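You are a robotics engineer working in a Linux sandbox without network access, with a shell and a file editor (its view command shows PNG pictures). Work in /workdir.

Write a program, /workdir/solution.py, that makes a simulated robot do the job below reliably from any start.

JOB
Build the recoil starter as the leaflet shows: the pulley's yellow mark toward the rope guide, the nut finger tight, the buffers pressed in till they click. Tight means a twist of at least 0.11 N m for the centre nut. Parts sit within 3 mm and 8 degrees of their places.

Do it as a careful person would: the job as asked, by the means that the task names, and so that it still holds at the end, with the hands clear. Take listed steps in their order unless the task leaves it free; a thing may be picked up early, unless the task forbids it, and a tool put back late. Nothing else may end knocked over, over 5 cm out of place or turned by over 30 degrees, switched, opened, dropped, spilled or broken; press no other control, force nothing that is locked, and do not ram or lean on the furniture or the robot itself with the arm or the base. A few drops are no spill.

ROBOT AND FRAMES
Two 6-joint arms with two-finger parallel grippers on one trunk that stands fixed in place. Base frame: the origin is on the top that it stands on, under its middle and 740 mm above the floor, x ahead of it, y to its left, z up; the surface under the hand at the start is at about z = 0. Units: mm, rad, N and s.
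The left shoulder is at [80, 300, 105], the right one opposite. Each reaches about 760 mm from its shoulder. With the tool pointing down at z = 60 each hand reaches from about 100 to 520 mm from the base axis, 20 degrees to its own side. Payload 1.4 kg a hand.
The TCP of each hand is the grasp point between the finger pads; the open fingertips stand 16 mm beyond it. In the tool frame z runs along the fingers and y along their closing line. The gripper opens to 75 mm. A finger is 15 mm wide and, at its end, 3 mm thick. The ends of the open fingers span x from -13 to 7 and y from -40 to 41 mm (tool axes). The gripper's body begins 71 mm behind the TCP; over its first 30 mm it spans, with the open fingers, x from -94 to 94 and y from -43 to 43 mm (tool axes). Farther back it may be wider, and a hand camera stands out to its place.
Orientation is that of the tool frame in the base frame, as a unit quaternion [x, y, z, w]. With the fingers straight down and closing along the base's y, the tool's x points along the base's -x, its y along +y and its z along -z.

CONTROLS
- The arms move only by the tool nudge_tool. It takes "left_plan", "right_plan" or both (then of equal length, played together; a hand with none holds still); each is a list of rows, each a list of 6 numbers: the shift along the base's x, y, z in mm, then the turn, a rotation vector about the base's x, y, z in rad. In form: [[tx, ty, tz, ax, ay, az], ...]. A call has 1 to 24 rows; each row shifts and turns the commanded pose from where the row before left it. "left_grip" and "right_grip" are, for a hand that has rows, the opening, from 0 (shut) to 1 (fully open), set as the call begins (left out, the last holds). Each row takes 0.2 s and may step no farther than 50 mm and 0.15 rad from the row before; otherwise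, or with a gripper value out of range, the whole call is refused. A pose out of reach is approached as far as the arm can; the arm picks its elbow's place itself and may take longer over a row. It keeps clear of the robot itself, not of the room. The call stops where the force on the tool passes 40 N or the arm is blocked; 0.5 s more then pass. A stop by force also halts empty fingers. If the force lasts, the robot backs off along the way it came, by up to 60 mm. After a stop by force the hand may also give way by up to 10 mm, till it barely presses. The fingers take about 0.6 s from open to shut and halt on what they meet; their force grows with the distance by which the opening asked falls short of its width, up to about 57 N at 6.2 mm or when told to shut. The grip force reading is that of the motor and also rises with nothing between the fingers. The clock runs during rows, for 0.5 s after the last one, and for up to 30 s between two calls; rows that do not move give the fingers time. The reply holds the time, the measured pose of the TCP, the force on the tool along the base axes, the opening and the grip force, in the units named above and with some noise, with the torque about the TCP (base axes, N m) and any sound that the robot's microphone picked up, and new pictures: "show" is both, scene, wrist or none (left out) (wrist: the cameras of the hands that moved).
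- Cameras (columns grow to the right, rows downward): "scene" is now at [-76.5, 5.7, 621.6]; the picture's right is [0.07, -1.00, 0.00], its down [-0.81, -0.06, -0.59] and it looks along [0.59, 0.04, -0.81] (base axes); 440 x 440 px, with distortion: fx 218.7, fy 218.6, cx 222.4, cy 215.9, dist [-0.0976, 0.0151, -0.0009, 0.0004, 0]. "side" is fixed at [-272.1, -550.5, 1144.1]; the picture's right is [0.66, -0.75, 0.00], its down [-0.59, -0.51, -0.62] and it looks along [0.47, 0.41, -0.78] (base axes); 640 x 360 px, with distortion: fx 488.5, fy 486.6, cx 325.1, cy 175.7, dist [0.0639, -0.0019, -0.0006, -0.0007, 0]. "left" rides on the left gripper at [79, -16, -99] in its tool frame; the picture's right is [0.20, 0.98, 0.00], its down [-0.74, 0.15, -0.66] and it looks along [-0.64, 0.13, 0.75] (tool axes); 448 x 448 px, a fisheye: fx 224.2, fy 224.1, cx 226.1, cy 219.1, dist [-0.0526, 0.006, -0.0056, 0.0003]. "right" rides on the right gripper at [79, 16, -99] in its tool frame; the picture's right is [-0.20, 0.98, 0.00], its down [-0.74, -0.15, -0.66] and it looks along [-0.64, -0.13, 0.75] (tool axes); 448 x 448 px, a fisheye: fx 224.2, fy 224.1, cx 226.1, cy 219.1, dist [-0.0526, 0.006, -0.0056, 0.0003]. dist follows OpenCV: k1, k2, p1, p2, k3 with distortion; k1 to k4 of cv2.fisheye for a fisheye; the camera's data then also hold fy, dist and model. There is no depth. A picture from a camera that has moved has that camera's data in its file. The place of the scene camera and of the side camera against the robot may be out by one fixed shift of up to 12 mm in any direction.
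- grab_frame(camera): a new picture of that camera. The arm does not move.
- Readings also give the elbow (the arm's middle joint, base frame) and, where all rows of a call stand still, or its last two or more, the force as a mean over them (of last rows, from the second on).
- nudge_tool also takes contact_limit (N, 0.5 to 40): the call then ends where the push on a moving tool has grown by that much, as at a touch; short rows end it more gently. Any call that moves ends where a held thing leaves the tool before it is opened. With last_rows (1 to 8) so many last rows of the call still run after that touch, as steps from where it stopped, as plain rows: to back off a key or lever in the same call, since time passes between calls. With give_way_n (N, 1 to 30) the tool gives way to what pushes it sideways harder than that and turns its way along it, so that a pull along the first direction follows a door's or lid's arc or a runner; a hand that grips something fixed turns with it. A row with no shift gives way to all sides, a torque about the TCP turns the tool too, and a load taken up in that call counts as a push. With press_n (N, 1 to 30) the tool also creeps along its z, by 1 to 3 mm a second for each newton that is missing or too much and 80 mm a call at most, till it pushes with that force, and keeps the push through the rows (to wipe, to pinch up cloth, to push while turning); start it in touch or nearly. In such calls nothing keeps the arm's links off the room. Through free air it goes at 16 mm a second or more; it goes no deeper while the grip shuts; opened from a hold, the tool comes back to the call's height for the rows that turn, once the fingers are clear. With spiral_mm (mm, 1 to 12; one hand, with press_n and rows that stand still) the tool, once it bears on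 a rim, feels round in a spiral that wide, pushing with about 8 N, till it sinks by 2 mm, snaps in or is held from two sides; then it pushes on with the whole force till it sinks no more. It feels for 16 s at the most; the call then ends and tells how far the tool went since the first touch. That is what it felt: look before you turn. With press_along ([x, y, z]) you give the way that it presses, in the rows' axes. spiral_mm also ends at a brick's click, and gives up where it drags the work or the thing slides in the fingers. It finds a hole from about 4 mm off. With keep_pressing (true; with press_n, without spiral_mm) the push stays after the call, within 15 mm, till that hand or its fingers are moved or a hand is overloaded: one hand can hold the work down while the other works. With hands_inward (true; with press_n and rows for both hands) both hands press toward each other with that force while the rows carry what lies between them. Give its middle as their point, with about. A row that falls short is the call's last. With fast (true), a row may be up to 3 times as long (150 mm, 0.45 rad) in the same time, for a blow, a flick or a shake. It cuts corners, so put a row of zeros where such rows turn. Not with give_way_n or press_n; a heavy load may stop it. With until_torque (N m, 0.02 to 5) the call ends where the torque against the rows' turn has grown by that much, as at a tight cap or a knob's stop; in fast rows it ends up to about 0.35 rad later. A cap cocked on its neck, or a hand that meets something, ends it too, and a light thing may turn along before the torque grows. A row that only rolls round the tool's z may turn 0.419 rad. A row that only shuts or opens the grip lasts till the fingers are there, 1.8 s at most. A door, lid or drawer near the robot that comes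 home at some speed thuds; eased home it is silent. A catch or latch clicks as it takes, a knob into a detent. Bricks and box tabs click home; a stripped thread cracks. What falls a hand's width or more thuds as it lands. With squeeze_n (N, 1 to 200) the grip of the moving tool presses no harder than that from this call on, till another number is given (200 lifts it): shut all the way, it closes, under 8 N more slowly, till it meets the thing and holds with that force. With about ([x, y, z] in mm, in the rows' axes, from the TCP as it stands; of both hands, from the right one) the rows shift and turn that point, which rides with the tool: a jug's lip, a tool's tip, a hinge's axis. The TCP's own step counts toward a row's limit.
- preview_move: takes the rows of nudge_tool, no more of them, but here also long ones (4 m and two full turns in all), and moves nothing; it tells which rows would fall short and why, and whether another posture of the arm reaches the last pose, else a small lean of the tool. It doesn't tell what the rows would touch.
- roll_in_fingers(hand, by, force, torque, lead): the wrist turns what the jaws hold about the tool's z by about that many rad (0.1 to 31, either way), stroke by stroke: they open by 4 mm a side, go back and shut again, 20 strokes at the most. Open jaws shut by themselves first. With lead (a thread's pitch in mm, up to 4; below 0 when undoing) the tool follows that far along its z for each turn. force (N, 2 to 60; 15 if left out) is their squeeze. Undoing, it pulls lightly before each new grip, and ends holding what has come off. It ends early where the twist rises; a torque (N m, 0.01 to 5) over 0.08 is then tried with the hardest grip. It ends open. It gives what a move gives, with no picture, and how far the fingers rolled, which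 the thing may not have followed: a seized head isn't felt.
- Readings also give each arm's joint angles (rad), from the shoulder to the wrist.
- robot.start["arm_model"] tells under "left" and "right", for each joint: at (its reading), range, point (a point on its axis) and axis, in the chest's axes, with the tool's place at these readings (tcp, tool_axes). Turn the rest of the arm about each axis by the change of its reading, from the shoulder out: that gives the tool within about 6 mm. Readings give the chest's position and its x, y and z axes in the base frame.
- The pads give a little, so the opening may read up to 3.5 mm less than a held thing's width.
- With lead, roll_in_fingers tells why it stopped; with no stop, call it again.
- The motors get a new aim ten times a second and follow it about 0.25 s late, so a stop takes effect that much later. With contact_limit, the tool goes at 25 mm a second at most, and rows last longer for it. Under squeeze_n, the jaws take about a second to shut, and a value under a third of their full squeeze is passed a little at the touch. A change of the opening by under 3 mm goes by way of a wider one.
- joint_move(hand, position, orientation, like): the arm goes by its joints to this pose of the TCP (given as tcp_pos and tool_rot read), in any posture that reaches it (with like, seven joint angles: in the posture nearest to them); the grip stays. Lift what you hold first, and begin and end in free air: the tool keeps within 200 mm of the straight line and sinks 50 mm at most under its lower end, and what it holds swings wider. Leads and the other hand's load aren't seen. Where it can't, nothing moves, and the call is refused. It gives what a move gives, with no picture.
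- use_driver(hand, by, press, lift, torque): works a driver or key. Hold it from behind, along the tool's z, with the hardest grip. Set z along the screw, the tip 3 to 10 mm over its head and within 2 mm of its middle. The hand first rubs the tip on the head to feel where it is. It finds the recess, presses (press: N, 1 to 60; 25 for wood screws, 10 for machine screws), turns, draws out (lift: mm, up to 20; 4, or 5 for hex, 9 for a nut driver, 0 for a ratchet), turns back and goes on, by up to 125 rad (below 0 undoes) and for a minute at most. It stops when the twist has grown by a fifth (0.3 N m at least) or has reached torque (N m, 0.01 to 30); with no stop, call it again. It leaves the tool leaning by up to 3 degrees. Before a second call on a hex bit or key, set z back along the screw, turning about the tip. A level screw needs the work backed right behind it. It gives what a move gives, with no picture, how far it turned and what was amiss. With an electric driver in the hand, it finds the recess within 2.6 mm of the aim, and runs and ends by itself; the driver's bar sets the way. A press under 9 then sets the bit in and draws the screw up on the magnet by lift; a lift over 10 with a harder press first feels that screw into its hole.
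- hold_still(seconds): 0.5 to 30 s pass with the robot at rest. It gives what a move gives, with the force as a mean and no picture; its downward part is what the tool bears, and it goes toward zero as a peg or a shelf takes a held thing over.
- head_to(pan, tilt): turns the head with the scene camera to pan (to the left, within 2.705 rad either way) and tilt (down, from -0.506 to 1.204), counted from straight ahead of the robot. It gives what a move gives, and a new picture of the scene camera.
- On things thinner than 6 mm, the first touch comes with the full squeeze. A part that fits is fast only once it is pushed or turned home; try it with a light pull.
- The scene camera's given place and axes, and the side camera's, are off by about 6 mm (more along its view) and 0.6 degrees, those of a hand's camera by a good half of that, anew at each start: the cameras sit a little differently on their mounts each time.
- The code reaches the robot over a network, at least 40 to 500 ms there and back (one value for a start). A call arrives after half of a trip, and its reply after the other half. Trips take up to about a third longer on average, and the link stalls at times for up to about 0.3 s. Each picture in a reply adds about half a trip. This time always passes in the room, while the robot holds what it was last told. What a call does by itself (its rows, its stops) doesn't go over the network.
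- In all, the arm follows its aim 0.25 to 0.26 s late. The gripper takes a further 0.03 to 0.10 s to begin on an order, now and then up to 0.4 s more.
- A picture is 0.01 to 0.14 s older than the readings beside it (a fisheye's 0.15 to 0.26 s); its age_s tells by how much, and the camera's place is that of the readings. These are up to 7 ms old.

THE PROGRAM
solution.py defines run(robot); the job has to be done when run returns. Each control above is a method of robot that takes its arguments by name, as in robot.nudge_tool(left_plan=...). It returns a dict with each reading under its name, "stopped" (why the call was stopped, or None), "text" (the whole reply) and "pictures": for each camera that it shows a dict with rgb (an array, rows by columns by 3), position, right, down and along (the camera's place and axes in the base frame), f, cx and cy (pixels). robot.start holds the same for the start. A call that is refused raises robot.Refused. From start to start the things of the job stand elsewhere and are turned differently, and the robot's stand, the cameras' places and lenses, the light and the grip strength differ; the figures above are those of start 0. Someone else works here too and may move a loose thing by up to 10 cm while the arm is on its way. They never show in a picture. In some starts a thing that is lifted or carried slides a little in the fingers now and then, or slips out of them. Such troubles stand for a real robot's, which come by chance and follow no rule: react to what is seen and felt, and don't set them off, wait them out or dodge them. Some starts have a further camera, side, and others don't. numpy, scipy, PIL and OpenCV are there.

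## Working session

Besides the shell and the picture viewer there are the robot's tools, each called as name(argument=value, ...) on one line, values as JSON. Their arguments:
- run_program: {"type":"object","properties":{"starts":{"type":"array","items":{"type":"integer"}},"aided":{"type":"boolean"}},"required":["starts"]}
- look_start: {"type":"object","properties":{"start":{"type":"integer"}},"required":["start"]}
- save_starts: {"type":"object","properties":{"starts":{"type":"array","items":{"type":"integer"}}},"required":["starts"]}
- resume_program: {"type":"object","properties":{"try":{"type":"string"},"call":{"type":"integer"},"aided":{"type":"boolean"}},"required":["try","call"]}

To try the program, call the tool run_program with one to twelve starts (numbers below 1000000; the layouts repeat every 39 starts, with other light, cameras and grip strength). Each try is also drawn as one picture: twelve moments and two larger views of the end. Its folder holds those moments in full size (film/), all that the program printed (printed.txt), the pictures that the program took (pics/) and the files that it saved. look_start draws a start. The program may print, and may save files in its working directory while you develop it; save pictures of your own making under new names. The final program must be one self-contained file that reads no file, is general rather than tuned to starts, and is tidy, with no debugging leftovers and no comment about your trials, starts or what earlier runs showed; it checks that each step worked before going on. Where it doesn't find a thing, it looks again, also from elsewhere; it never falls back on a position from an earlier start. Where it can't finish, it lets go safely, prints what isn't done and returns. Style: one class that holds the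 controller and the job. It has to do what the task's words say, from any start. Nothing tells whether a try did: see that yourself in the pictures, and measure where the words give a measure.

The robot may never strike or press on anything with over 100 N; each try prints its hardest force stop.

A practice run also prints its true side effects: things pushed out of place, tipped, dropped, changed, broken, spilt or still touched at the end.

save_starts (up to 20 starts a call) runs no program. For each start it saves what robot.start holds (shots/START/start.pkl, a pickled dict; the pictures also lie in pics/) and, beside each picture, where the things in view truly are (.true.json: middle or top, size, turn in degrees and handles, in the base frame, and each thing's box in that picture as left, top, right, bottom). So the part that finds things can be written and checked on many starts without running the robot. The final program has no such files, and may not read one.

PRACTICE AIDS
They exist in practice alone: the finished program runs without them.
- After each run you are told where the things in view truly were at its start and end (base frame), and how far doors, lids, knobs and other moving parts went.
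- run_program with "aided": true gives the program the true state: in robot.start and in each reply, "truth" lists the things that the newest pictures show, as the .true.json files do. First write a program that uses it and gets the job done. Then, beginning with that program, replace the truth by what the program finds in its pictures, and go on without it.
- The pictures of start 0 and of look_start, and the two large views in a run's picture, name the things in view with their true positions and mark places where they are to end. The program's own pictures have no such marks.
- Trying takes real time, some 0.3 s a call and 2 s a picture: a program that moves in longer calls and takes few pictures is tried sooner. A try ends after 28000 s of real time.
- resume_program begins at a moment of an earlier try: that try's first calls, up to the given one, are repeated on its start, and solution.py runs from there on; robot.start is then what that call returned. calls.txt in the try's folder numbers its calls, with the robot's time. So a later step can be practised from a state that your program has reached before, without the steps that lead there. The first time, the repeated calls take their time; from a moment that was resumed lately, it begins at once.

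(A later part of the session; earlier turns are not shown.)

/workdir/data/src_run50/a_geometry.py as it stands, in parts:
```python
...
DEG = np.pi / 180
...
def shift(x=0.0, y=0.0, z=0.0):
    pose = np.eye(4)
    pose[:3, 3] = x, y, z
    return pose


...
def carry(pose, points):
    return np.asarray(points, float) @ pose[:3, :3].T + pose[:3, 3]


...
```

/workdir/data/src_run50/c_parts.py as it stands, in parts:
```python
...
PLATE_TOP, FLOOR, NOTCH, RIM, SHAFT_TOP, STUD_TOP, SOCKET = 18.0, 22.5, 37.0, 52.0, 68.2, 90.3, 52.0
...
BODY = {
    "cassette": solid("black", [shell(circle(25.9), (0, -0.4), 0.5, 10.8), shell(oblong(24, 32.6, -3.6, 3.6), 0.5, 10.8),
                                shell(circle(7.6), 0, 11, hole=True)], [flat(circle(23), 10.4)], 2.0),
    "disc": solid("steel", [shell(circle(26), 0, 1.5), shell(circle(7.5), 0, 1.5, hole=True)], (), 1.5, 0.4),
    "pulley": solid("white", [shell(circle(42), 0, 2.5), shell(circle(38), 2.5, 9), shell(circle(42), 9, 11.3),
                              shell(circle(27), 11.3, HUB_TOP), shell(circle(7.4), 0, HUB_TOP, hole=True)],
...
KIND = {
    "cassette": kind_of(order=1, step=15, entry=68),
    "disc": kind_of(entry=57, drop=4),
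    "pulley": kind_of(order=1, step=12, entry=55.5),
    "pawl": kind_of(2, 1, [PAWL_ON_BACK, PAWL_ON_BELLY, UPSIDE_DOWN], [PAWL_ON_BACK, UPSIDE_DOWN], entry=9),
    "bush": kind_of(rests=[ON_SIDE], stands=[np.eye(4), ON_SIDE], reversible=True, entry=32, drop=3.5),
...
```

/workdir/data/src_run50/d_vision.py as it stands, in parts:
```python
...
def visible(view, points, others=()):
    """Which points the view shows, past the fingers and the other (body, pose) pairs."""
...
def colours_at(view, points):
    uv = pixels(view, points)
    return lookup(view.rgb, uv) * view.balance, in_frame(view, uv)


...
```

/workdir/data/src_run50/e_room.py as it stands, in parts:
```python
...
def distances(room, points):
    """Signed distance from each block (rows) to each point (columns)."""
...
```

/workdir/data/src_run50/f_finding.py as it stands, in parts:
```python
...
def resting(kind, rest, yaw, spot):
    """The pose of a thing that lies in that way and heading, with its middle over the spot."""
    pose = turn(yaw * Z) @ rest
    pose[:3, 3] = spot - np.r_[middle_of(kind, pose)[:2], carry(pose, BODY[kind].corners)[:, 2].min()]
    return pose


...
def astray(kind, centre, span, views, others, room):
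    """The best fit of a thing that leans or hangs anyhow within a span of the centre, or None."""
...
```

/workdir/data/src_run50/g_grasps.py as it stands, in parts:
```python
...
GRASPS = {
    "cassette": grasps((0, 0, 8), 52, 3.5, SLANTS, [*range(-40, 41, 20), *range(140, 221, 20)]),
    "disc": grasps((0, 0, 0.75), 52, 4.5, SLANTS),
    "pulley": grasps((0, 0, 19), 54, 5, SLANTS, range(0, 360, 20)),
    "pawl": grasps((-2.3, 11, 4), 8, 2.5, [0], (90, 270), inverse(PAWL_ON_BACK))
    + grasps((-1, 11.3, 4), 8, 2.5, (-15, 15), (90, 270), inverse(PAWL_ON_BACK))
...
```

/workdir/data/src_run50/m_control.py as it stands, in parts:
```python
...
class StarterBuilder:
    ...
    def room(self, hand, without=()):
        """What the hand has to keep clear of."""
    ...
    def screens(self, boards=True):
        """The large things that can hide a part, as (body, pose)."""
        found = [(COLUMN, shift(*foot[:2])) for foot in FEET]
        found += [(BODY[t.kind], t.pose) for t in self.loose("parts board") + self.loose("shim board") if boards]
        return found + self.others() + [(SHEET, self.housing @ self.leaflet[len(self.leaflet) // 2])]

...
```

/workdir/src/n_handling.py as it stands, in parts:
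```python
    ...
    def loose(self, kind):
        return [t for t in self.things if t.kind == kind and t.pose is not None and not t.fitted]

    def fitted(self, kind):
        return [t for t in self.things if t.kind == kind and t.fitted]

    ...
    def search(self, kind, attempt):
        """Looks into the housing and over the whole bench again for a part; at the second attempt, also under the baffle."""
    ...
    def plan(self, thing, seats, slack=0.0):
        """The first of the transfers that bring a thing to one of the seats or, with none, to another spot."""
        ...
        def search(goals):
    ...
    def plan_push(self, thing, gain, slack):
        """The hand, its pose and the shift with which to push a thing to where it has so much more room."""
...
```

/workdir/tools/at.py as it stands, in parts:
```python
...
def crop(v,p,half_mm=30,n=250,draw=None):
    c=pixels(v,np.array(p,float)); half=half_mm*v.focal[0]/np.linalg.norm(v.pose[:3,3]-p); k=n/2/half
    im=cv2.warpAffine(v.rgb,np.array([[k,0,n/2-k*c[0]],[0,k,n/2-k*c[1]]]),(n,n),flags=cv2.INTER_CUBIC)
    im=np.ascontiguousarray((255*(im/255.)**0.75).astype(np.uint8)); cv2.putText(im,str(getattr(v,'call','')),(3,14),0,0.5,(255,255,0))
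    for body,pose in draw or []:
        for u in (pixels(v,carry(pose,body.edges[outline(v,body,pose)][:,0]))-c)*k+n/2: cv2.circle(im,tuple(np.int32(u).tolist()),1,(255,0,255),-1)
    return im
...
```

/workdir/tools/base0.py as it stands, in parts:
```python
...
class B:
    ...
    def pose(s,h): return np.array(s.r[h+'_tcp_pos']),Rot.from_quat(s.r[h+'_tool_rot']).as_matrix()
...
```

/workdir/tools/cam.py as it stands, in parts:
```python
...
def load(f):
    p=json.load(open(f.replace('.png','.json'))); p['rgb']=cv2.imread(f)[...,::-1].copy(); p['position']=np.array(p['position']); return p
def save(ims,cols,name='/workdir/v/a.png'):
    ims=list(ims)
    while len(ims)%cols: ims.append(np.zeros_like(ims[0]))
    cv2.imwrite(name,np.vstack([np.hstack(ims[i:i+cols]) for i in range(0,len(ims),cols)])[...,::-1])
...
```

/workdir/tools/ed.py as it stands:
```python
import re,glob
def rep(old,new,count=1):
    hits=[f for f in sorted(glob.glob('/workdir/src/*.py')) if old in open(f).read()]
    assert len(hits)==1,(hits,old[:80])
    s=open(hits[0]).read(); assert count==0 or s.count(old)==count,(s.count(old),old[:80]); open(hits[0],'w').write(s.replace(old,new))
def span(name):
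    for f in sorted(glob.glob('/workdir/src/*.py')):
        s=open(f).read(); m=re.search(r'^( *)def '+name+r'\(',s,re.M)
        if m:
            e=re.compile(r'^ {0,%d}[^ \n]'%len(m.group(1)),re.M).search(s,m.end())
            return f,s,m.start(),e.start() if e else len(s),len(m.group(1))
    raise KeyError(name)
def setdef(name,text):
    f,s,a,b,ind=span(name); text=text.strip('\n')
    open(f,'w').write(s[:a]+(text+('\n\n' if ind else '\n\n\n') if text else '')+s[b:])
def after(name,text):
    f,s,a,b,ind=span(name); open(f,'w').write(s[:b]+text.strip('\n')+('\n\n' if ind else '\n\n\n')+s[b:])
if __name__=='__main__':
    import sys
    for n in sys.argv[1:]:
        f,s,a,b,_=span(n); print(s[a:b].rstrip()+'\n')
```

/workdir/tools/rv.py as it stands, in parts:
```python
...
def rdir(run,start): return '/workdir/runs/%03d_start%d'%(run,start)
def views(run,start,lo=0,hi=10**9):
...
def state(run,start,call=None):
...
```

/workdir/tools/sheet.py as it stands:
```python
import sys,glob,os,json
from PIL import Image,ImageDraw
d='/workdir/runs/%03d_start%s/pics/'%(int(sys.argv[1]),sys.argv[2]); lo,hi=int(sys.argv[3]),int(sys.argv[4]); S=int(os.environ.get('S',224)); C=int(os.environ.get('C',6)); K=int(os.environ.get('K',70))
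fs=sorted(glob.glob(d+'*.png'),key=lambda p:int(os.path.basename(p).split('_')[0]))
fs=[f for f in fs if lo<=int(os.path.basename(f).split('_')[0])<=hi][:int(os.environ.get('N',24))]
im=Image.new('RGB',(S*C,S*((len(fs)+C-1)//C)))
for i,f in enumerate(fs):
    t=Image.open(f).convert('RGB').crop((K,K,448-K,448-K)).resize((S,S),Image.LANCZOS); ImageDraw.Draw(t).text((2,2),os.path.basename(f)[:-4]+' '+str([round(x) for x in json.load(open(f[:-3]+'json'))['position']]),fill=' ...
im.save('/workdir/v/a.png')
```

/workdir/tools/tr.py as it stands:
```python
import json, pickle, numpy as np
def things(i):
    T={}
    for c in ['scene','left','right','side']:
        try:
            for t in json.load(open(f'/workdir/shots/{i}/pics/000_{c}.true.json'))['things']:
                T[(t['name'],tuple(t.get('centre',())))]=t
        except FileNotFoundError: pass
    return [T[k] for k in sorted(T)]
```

View /workdir/v/a.png

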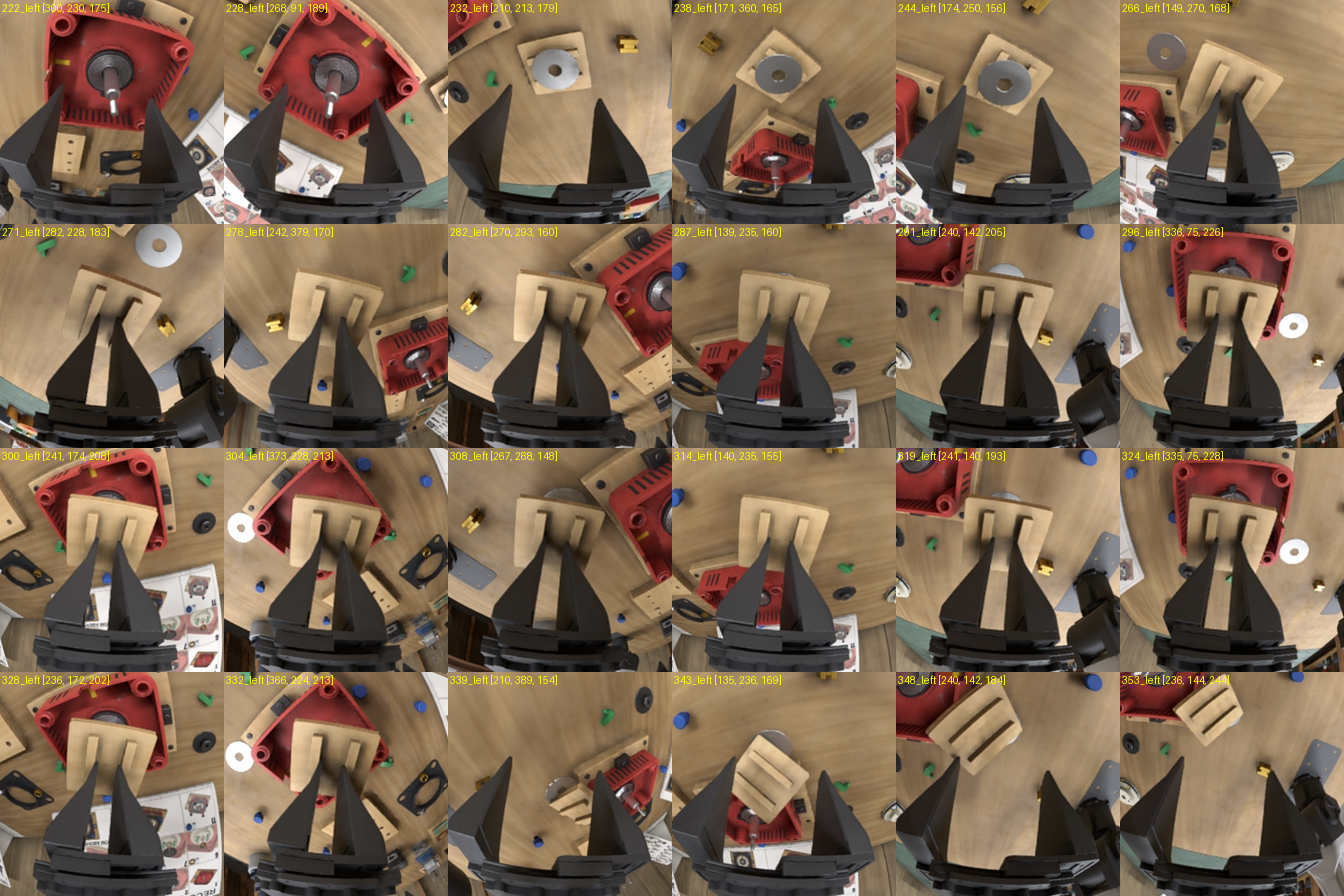

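```bash
cd /workdir && cat > /tmp/t.py <<'EOF'
from rv import *
import re
ring=np.array([(r*np.cos(a),r*np.sin(a),FLOOR+12) for r in (12,16,20,23) for a in np.arange(0,6.28,0.3)])
for run in (45,46,49):
  for d in sorted(glob.glob('/workdir/runs/%03d_start*'%run)):
    s=int(d.split('start')[1]); L=open(d+'/log.txt').read(); b=None; out=[]
    for kind in ('cassette','disc'):
        m=re.findall(r'\[c(\d+)[^\]]*\] located %s'%kind,L)
        if not m or not os.path.exists(d+'/views.pkl'): continue
        c=int(m[-1])
        try: b=b or state(run,s,c); vs=views(run,s,c-11,c)[-2:]
        except Exception as e: continue
        r=[]
        for v in vs:
            pts=carry(b.housing,ring); rgb,seen=colours_at(v,pts[None]); ok=(seen[0]>0)&visible(v,pts,b.screens())
            r.append(int(np.median(rgb[0][ok][:,1])) if ok.any() else -1)
        out.append(r)
    print(run,s,out,end=' | ')
EOF
timeout 100 ./py /tmp/t.py; ls runs/050_start300/pics | grep png | sort -n | awk -F_ '$1>340{printf "%s ",$1}'; N=36 C=9 S=160 K=90 ./py tools/sheet.py 50 300 480 9999
```

```text
45 105 [[66, 78], [97, 106]] | 45 133 [[73, 62], [107, 99]] | 45 148 [[68, 72], [103, 107]] | 45 25 [[76, 70], [101, 111]] | 45 28 [[101, 73], [109, 186]] | 45 29 [[74, 108], [233, 114]] | 45 30 [[61, 78], [93, 110]] | 45 33 [[78, 69], [110, 99]] | 45 36 [[111, 74], [111, 314]] | 45 38 [[74, 65], [106, 101]] | 45 45 [[73, 108], [107, 277]] | 45 71 [[74, 84], [115, 106]] | 46 110 [[73, 82], [113, 110]] | 46 112 [[110, 77], [116, 330]] | 46 172 [[78, 67], [113, 103]] | 46 195 [[67, 74], [95, 108]] | 46 50 [[72, 80], [112, 103]] | 46 51 [[75, 74], [111, 109]] | 46 65 [[95, 74], [192, 112]] | 46 72 [[78, 68], [107, 98]] | 46 81 [[74, 79], [112, 157]] | 46 84 [[74, 109], [107, 259]] | 46 85 [[91, 77], [111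, 167]] | 46 91 [[67, 71], [104, 110]] | 49 196 [[71, 89], [106, 176]] | 49 200 [[72, 106], [273, 111]] | 49 202 [[93, 75], [108, 185]] | 49 203 [[68, 71], [106, 102]] | 49 204 [[75, 95], [110, 184]] | 49 205 [[77, 71], [106, 101]] | 49 209 [[69, 110], [216, 110]] | 49 210 [[71, 84], [114, 106]] | 49 212 [[71, 79], [123, 114]] | 49 216 [[77, 62], [115, 101]] | 49 219 [[76, 102], [241, 112]] | 49 229 [[108, 72], [266, 114]] | 362 367 372 377 389 400 413 417 425 436 454 459 464 469 473 479 486 495 510 514 521 534 538 542 546 551 556 560 564 575 595 600 604 617 627 644 648 653 662 672 686 690 695 704 717 722 726 730 734 739 743 747 759 763 768 772 776 780 784 788 793 815 819 824 836 846 851 855 860 868 880 885 889 893 898 912 916 920 924 928 932 946 950 954 966 970 975 979 983 987 992 996 1001 1005 1010 1014 1019 1023 1028 1032 1037 1041 1054 1058 1064 1077 1081 1085 1099 1103 1107 1117 1132 1136 1140 1144 1148 1162 1166 1170 1175 1188 1192 1196 1200 1205 1219 1223 1228 1236 1243 1248 1252 1256 1260 1274 1279 1283 1288 1300 1305 1309 1313 1318 1322 1327 1335 1341 1346 1350 1354 1359 1369 1378 1383 1387 1391 1395 
```

View /workdir/v/a.png

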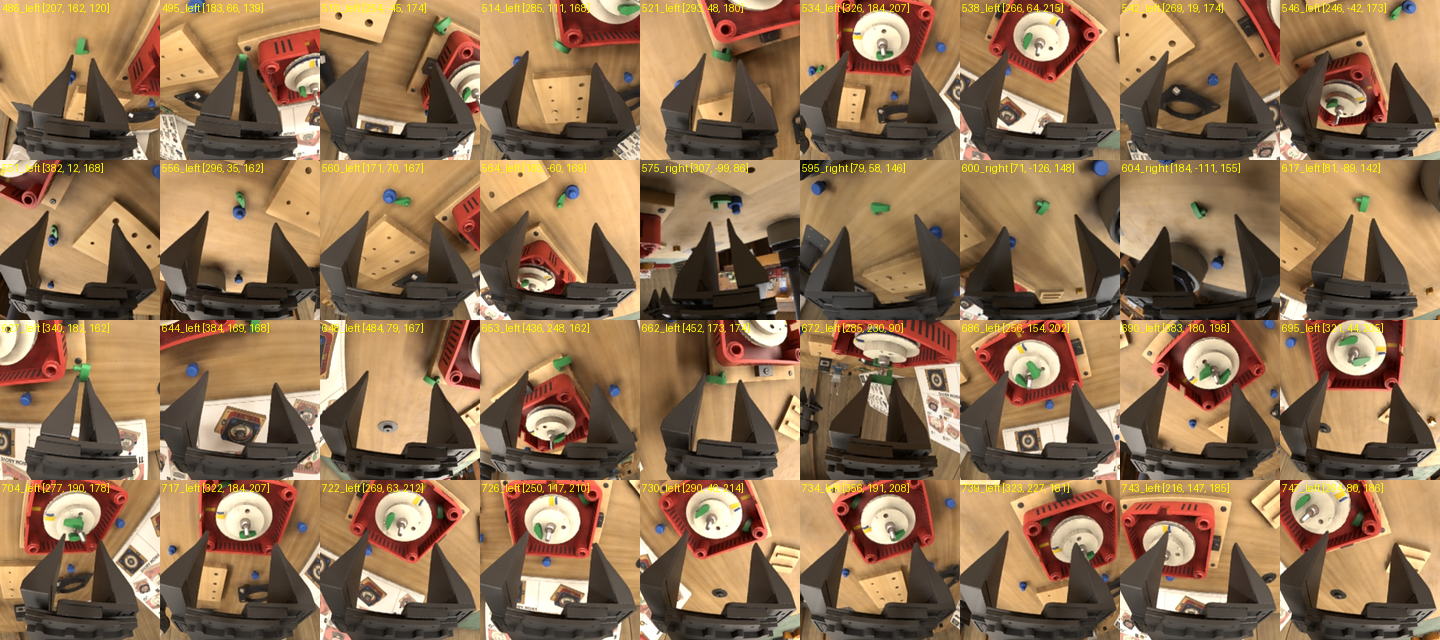

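```bash
cd /workdir && cat > /tmp/t.py <<'EOF'
from dev import *
import re,collections
G=GRASPS["pawl"]; st=collections.defaultdict(list)
for run in (41,42,43,45,46,49):
  for d in sorted(glob.glob('/workdir/runs/%03d_start*'%run)):
    L=open(d+'/log.txt').read().replace('np.float64','').split('\n'); cur=None
    for l in L:
        if ' plan ' in l:
            m=re.findall(r"\('(\w)', (\d+), '(\w)', (\d+), \[([^\]]*)\]",l); cur=None
            if ' plan pawl' in l and len(m)>1 and m[1][2]=='s': cur=dict(g=int(m[1][3]),n=0,h=m[1][0],d=d[-12:])
        elif cur and 'insert pawl' in l: cur['n']+=1
        elif cur and cur['n'] and ('misfit pawl' in l or 'TROUBLE' in l):
            ok='misfit' in l and np.abs(np.array(re.search(r'pawl \[([^\]]*)\]',l).group(1).split(),float)[:3]).max()<2.6
            p=round(np.degrees(np.arccos(-G[cur['g']].pose[2,2]))); st[p].append((cur['n'],ok,cur['d'])); cur=None
for p in sorted(st): print(p,len(st[p]),'fail',[(n,d) for n,o,d in st[p] if not o],'feelers',collections.Counter(n for n,o,d in st[p] if o), [int(d.split('start')[1])%39 for n,o,d in st[p]] if p>30 else '')
EOF
./py /tmp/t.py; cat tools/feas.py | head -40; ./py tools/ed.py ledges seats free_spots distrust rise
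```

```text
0 31 fail [(1, '046_start112'), (1, '046_start112'), (1, '046_start112'), (1, '046_start112'), (1, '046_start112'), (1, '046_start112'), (1, '046_start112'), (1, '046_start112'), (1, '046_start112'), (3, '046_start112'), (1, '046_start112'), (1, '046_start112'), (3, '046_start112'), (1, '046_start112'), (1, '046_start112'), (1, '046_start112'), (1, '046_start112'), (3, '046_start112'), (1, '046_start112'), (3, '046_start112'), (1, '046_start112')] feelers Counter({1: 7, 3: 2, 4: 1}) 
12 4 fail [] feelers Counter({1: 3, 2: 1}) 
24 5 fail [] feelers Counter({1: 3, 6: 1, 10: 1}) 
38 7 fail [] feelers Counter({1: 7}) [1, 7, 13, 28, 3, 13, 1]
41 47 fail [(13, '/046_start85')] feelers Counter({1: 44, 8: 1, 3: 1}) [11, 12, 0, 1, 7, 16, 21, 31, 31, 20, 22, 32, 37, 4, 16, 27, 16, 16, 31, 25, 28, 29, 30, 36, 38, 32, 32, 16, 16, 0, 11, 12, 26, 33, 7, 7, 1, 5, 7, 7, 8, 10, 14, 15, 17, 21, 24]
45 14 fail [] feelers Counter({1: 10, 3: 2, 4: 1, 5: 1}) [10, 24, 27, 18, 19, 2, 23, 35, 33, 6, 3, 6, 9, 9]
53 41 fail [(13, '046_start112'), (13, '046_start112'), (1, '046_start112'), (1, '046_start112'), (13, '049_start205'), (13, '049_start229')] feelers Counter({1: 27, 3: 2, 2: 2, 4: 2, 6: 1, 10: 1}) [10, 0, 13, 21, 24, 27, 30, 34, 34, 18, 19, 2, 20, 23, 4, 25, 29, 30, 36, 38, 6, 34, 34, 34, 34, 12, 26, 33, 6, 13, 5, 8, 10, 10, 14, 15, 17, 21, 24, 34, 34]
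57 4 fail [] feelers Counter({4: 2, 1: 2}) [31, 16, 27, 33]
61 12 fail [(13, '043_start109'), (12, '043_start109')] feelers Counter({1: 6, 4: 2, 9: 1, 2: 1}) [31, 31, 22, 32, 35, 37, 31, 32, 32, 0, 11, 34]
"""./py tools/feas.py [starts]: plans the whole job on true layouts, with a fake robot; MOVE=n: n randomly moved things"""
from rv import *
from tr import things
from fake import Fake
import dev
def layout(i):
    R=Fake(i); R.r['text']=''; b=StarterBuilder(R); b.reply=R.r
    for h in HANDS: b.park(h,0); b.park(h)
    p=red_patches(make_view(R.start['pictures']['scene']))[0]
    T=things(i); b.housing=shift(290 if p[0]<305 else 340,p[1])@turn(-90*DEG*Z); b.leaflet=b.leaflet[1:4]
    for t in T:
        if 'leaflet' in t['name'] and i!=16: b.leaflet=[inverse(b.housing)@shift(*t['centre'][:2])@turn(t['yaw']*DEG*Z)@shift(0,-292)@LEAFLET]
    if i==16: b.housing=pickle.load(open('/workdir/runs/040_start16/survey.pkl','rb'))['state']['housing']
    b.hands=list(HANDS)
    for t in T:
        k=NAME.get(t['name'])
        if not k: continue
        x=next((x for x in b.things if x.kind==k and x.pose is None),None)
        if x is None: continue
        ti,y=t['tilt'],t['yaw']*DEG
        if ti<45: pose=turn(y*Z)
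        elif ti>135: pose=turn(y*Z)@UPSIDE_DOWN
        elif k=='pawl': pose=PAWL_ON_BACK; pose=turn((y+np.pi-heading(pose[:,1]))*Z)@pose
        elif k=='nut': pose=KIND[k].rests[1]; pose=turn((y-heading(pose[:,1]))*Z)@pose
        else: pose=turn(y*Z)@ON_SIDE
        pose=pose.copy(); pose[:3,3]=0; pose[:3,3]=np.array(t['centre'])-middle_of(k,pose); x.pose=pose; x.score=.8; x.fresh=True
    return b
def rig(b):
    b.story=''; b.take_stock=lambda *a:None; b.views_of=lambda *a:[]
    def grip(t,way):
        b.travel(way.hand,shift(z=HOVER)@t.pose@way.grasp,way.gaps[0])
        b.held=SimpleNamespace(part=t,hand=way.hand,pose=inverse(way.grasp),gap=0,width=way.width); b.reply[way.hand+'_finger_gap']=way.width
    def put(way):
        t=b.held.part
        try: b.travel(way.hand,shift(z=KIND[t.kind].entry+16 if way.role=='seat' else HOVER)@way.target@way.grasp)
        finally: b.held=None
        t.pose=way.rest; t.fitted=way.role=='seat'; b.story+=way.hand[0] if t.kind==b.now else '(%s)'%t.kind
    push=b.push
    def pushed(t,g):
        push(t,g); b.story+='P' if g>0 else 'Q'; m=shift(*middle_of(t.kind,t.pose)); t.pose=m@turn(np.random.normal(0,.5)*Z)@inverse(m)@t.pose
    def ledges(self, thing):
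        """Where a pawl can lie to be taken by its ends: across a corner of the housing's plate, its tip in the air."""
        lying = PAWL_ON_BELLY @ shift(-3.5, -6, -3.3) if thing.pose[2, 0] < -0.5 else PAWL_ON_BACK @ shift(5, -4, -3.3)
        poses = [shift(*(PLATE - 5.5) * corner, PLATE_TOP) @ turn(angle * DEG * Z) @ lying
                 for corner in CORNERS for angle in range(5, 360, 10) if thing.kind == "pawl"]
        return [self.housing @ pose for pose in poses if (abs(carry(pose, (-7, 17.3, 4))[:2]) - PLATE).max() > 3]

    def seats(self, thing):
        """The poses in which such a part is fitted, as far as no other one is there."""
        seats = [self.base(thing.kind) @ seat for seat in SEATS[thing.kind]]
        others = [t for t in self.fitted(thing.kind) + self.loose(thing.kind) if t is not thing]
        return [seat for seat in seats if all(extent(seat, t.pose, 0) > 8 for t in others)]

    def free_spots(self, thing):
        """Clear spots on the bench: near the thing, between the arms, and handy for each arm."""
        points = carry(self.housing, grid((-340, -250), (340, 130), 15.0, 8.0).reshape(-1, 3))
        clear = distances(self.room(None, [thing]), points)[1:].min(0) - BODY[thing.kind].radius
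        left, right = (apart(points, arm_base(hand)) for hand in HANDS)
        between, spots = np.maximum(left, right), []
        cramped = np.where(clear > 8, 3 * np.maximum(75 - clear, 0), np.inf)
        for way in (np.linalg.norm(points - thing.pose[:3, 3], axis=1), between, between, abs(left - 280), abs(right - 280)):
            best = np.argmin(way + cramped)
            if np.isfinite(cramped[best]):
                spots.append(points[best] * [1, 1, 0])
                cramped[np.linalg.norm(points - points[best], axis=1) < 50] = np.inf
        return spots

    def distrust(self, hand, tools):
        """What tool poses cost for being like those that have failed."""
        return sum(weight * resemblance(tools, pose, width) for side, pose, weight, width in self.failures if side == hand)

    def rise(self, hand, height):
        self.move(hand, within_reach(hand, posture_of(hand, shift(z=height) @ self.tool(hand)), 0.01, self.error[hand]), stride=10)
```

```bash
cd /workdir && cat > /tmp/t.py <<'EOF'
from PIL import Image,ImageDraw
import json,numpy as np
d='/workdir/runs/050_start300/pics/'; ns=[(672,(340,90,60)),(686,(340,90,60)),(690,(340,90,60)),(695,(340,90,60)),(704,(340,90,60))]+[(n,(296,131,26)) for n in (739,1228,1236,1300,1335)]
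im=Image.new('RGB',(1400,560))
for i,(n,p) in enumerate(ns):
    import glob
    f=glob.glob(d+'%d_*.png'%n)[0]; j=json.load(open(f[:-3]+'json')); v=np.array(p)-j['position']; x,y,z=(v@j[k] for k in('right','down','along')); r=np.hypot(x,y); t=np.arctan2(r,z)*224
    u,w=226+t*x/r,219+t*y/r; t=Image.open(f).convert('RGB').crop((u-55,w-55,u+55,w+55)).resize((280,280),Image.LANCZOS); ImageDraw.Draw(t).text((2,2),str(n),fill='yellow'); im.paste(t,(i%5*280,i//5*280))
im.save('/workdir/v/a.png')
EOF
./py /tmp/t.py; grep -n '"pawl": solid' -A3 src/c_parts.py | cut -c1-200; grep -n '"pulley": solid' -A4 src/c_parts.py | cut -c1-200; grep -n "^PAWL\|^HUB" src/*.py | cut -c1-220; sed -n 8,32p src/e_room.py | cut -c1-200
```

```text
40:    "pawl": solid("green", [shell(PAWL_OUTLINE, 0, 8), shell(circle(2.6), (-9, -1.0), -8, 0)], (), 1.0, 0.3),
41-    "bush": solid("brass", [shell(circle(9.75), 0, 8, (9, -1.0)), shell(circle(7.3), 0, 9, hole=True)], (), 1.0, 0.3),
42-    "retainer": solid("black", [shell(circle(24), 0, 2), shell(circle(10.5), 2, 11),
43-                                shell(circle(3.5), 0, 11, hole=True)]),
36:    "pulley": solid("white", [shell(circle(42), 0, 2.5), shell(circle(38), 2.5, 9), shell(circle(42), 9, 11.3),
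37-                              shell(circle(27), 11.3, HUB_TOP), shell(circle(7.4), 0, HUB_TOP, hole=True)],
38-                    [flat(circle(3.2, x, 0), HUB_TOP) for x in (-PAWL_HOLE, PAWL_HOLE)]
39-                    + [flat(oblong(-3.5, 3.5, -41, -28), 11.3)], 2.0),
40-    "pawl": solid("green", [shell(PAWL_OUTLINE, 0, 8), shell(circle(2.6), (-9, -1.0), -8, 0)], (), 1.0, 0.3),
src/c_parts.py:5:PAWL_HOLE, HUB_TOP = 18.0, 23.3
src/c_parts.py:8:PAWL_OUTLINE = np.array([[-4, -3], [0, -6], [3.5, -4.2], [5, 1], [2.5, 8], [-2, 15], [-6, 18], [-7, 17.3]])
src/c_parts.py:75:PAWL_ON_BACK, PAWL_ON_BELLY = (turn(-np.pi / 2 * Y) @ turn(angle * DEG * Z) for angle in (-8.4, 153))
    return box(radius, radius, bottom, top, x, y, radius, wall)


BULK = {
    "housing": [box(*PLATE, 0, PLATE_TOP), box(62, 62, 0, FLOOR, corner=10), box(66, 66, 0, RIM, corner=14, wall=4),
                box(11, 14, 0, 29, x=-77), box(11, 14, 0, 29, x=77), drum(7, 0, SHAFT_TOP), drum(3, 0, STUD_TOP)]
    + [drum(10.4, 0, RIM + 1, x, y) for x, y in SOCKET * np.array(CORNERS)],
    "surroundings": [box(1500, 50, 0, 900, y=450), box(200, 260, 0, 230, 850, 130), box(200, 260, 0, 230, -850, 130),
                     box(46, 36, 0, 62, 465, -96), box(95, 140, 0, 28, 553, 15)],
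    "leaflet": [box(213, 157, -20, 1, y=155)],
    "bench": [box(2000, 2000, -200, 0)],
    "pole": [drum(58, 0, 40), drum(38, 0, 700)],
    "arm base": [box(39, 103, 0, 4), drum(36, 0, 70), drum(42, 60, 170)],
    "cassette": [drum(26, 0, 11), box(5, 4, 0, 6.5, x=28)],
    "disc": [drum(26, 0, 1.5)],
    "pulley": [drum(42, 0, 11.3), drum(27, 0, HUB_TOP), drum(1.8, 0, 26, 20, 14), drum(1.8, 0, 26, -20, -14)],
    "pawl": [drum(5, 0, 8), drum(4.5, 0, 8, -1.5, 7), drum(3, 0, 8, -4, 14.5), drum(2.6, -9, 0)],
    "bush": [drum(10, 0, 9)],
    "retainer": [drum(24, 0, 2), drum(10.5, 0, 11)],
    "nut": [drum(7.5, 0, 12)],
    "guide": [box(10, 7.5, 0, 18)],
    "baffle": [box(66, 66, 0, 2.7, corner=14, wall=21), drum(62, 0, 2.7, wall=17), drum(48.9, 0, 15, wall=4.1)],
    "buffer": [drum(4.6, 0, 10), drum(9.5, 10, 21)],
    "shim board": [box(36, 36, 0, 11), box(4, 28, 0, 18, x=15), box(4, 28, 0, 18, x=-15)],
    "parts board": [box(90, 56, 0, 18)] + [drum(radius, 0, 24, x * side, -26 * side)
```

View /workdir/v/a.png

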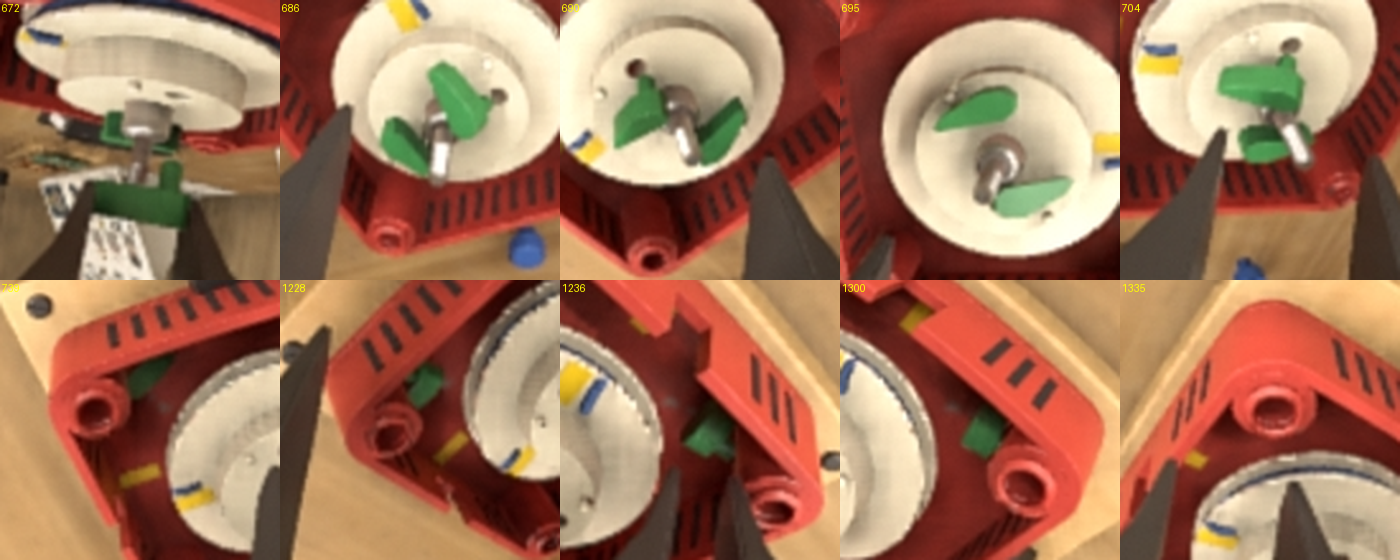

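```bash
cd /workdir; cat > /tmp/g.py <<'EOF'
from rv import *
import time,re
L=open(rdir(49,203)+'/log.txt').read(); c=[int(x) for x in re.findall(r'\[c(\d+)[^\]]*\] plan pawl',L)][2]
ch=np.random.default_rng(int(sys.argv[1])); G=astray.__globals__; G['DEBUG']=lambda *a:0
n=0
while n<7:
    b=state(49,203,c); th=b.loose("pawl")[0]; a=ch.uniform(0,6.28); r=ch.uniform(44,60); k=ch.integers(1,4)
    pose=resting("pawl",KIND["pawl"].rests[k],ch.uniform(0,6.28),carry(b.housing,(r*np.cos(a),r*np.sin(a),FLOOR)))
    if distances(b.room(None,[th]),carry(pose,BODY["pawl"].corners)).min()<-0.3: continue
    n+=1; out=[]; t=time.time()
    for gone in (0,1):
        if gone: 
            for p in b.fitted("pulley")+b.fitted("pawl"): p.pose=shift(0,200,-35)@p.pose
        s=''
        for name,f in (('G',lambda:b.plan(th,[])),('P',lambda:b.plan_push(th,8,0)),('g',lambda:b.plan(th,[],3.0)),('p',lambda:b.plan_push(th,-10,0))):
            th.pose=pose
            try: f(); s+=name; break
            except NoWay: s+='-'
        out.append(s)
    print(round(a/DEG)%90,round(r),k,out,round(time.time()-t),flush=True)
EOF
(timeout 170 ./py /tmp/g.py 1 > /tmp/g1.txt 2>&1 &); (timeout 170 ./py /tmp/g.py 2 > /tmp/g2.txt 2>&1 &); sleep 3; ./py tools/ed.py base plan_push look move_with_pawls suspect screens
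```

```text
    def base(self, kind):
        return self.fitted("pulley")[0].pose if kind == "pawl" else self.housing

    def plan_push(self, thing, gain, slack):
        """The hand, its pose and the shift with which to push a thing to where it has so much more room."""
        room, middle, options = self.room(None, [thing]), middle_of(thing.kind, thing.pose), []
        for angle in (np.arange(0, 360, 22.5) + 9 * self.troubles) * DEG:
            ahead = carry(turn(angle * Z), X)
            spots, tools = middle + ahead * np.arange(0, 61, 10)[:, None], shoves(thing.kind, thing.pose, ahead)
            clear, headroom = (distances(room, spots + up * Z)[1:].min(0) for up in (0, 100))
            reach = np.array([apart(spots, arm_base(hand)) for hand in self.hands])
            ease = np.minimum(clear, 40) + 0.6 * np.minimum(headroom, 110) - np.maximum(abs(reach - 320) - 130, 0).min(0)
            for hand, k in itertools.product(self.hands, (3, 6)):
                if ease[k] > ease[0] + gain and clear[:k + 1].min() > min(clear[0], BODY[thing.kind].radius) - 1.5 - slack:
                    slide = shift(*ahead * (10 * k + 5))
                    costs = (sum(strain(hand, poses, HOVER, self.error[hand]) for poses in (tools, slide @ tools))
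                             + self.distrust(hand, tools) + 2 * tools[:, 2, 2] - ease[k] / 25)
                    options += [(cost, hand, tool, slide) for cost, tool in zip(costs, tools) if cost < 50]
        roomy = (option[1:] for option in sorted(options, key=lambda option: option[0])
                 if all(crowding(room, pose, PUSH_GAP - 5, False, slack)[0] < 3 for pose in (option[2], option[3] @ option[2])))
        for hand, tool, slide in itertools.islice(roomy, 120):
            if self.passable(hand, PUSH_GAP, tool, slide @ tool):
                return hand, tool, slide
        raise NoWay(f"there is no way to push the {thing.kind}")

    def look(self, hand):
        """A new picture from the hand's camera. Where it shows the housing, it corrects the arm's model too.

        Its drift is the small displacement of the housing that the model leaves in this posture.
        """
        for pause in (2, 10):
            view = self.snapshot(hand, pause)
            load = [(BODY[self.held.part.kind], view.tool @ self.held.pose)] if self.held else []
            others = load + [(body, pose) for body, pose in self.others()[1:] if body.radius > 20]
            found = housing_near(view, self.housing, others)
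            if found.score < 0.27 or extent(found.pose, self.housing) < 12:
                break
        view.drift = np.eye(4)
        if self.note_housing(view, found):
            found = fit(HOUSING, self.housing, [view], ARM_SCATTER, (4, 3, 2, 1.5), others)
            view.drift = found.pose @ inverse(self.housing)
            if self.fitted("pulley") and extent(view.pose, self.housing, 0) < 270:
                self.follow_pulley(view, load)
        return view

    def move_with_pawls(self, thing, pose):
        for pawl in self.pawls_on(thing):
            pawl.pose = pose @ inverse(thing.pose) @ pawl.pose
        thing.pose = pose

    def suspect(self, kind, point):
        """Whether what looks like such a part at that point has twice failed to let itself be gripped."""
        return sum(other == kind and apart(spot, point) < 12 for other, spot in self.suspects) > 1

    def screens(self, boards=True):
        """The large things that can hide a part, as (body, pose)."""
        found = [(COLUMN, shift(*foot[:2])) for foot in FEET]
        found += [(BODY[t.kind], t.pose) for t in self.loose("parts board") + self.loose("shim board") if boards]
        return found + self.others() + [(SHEET, self.housing @ self.leaflet[len(self.leaflet) // 2])]
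```

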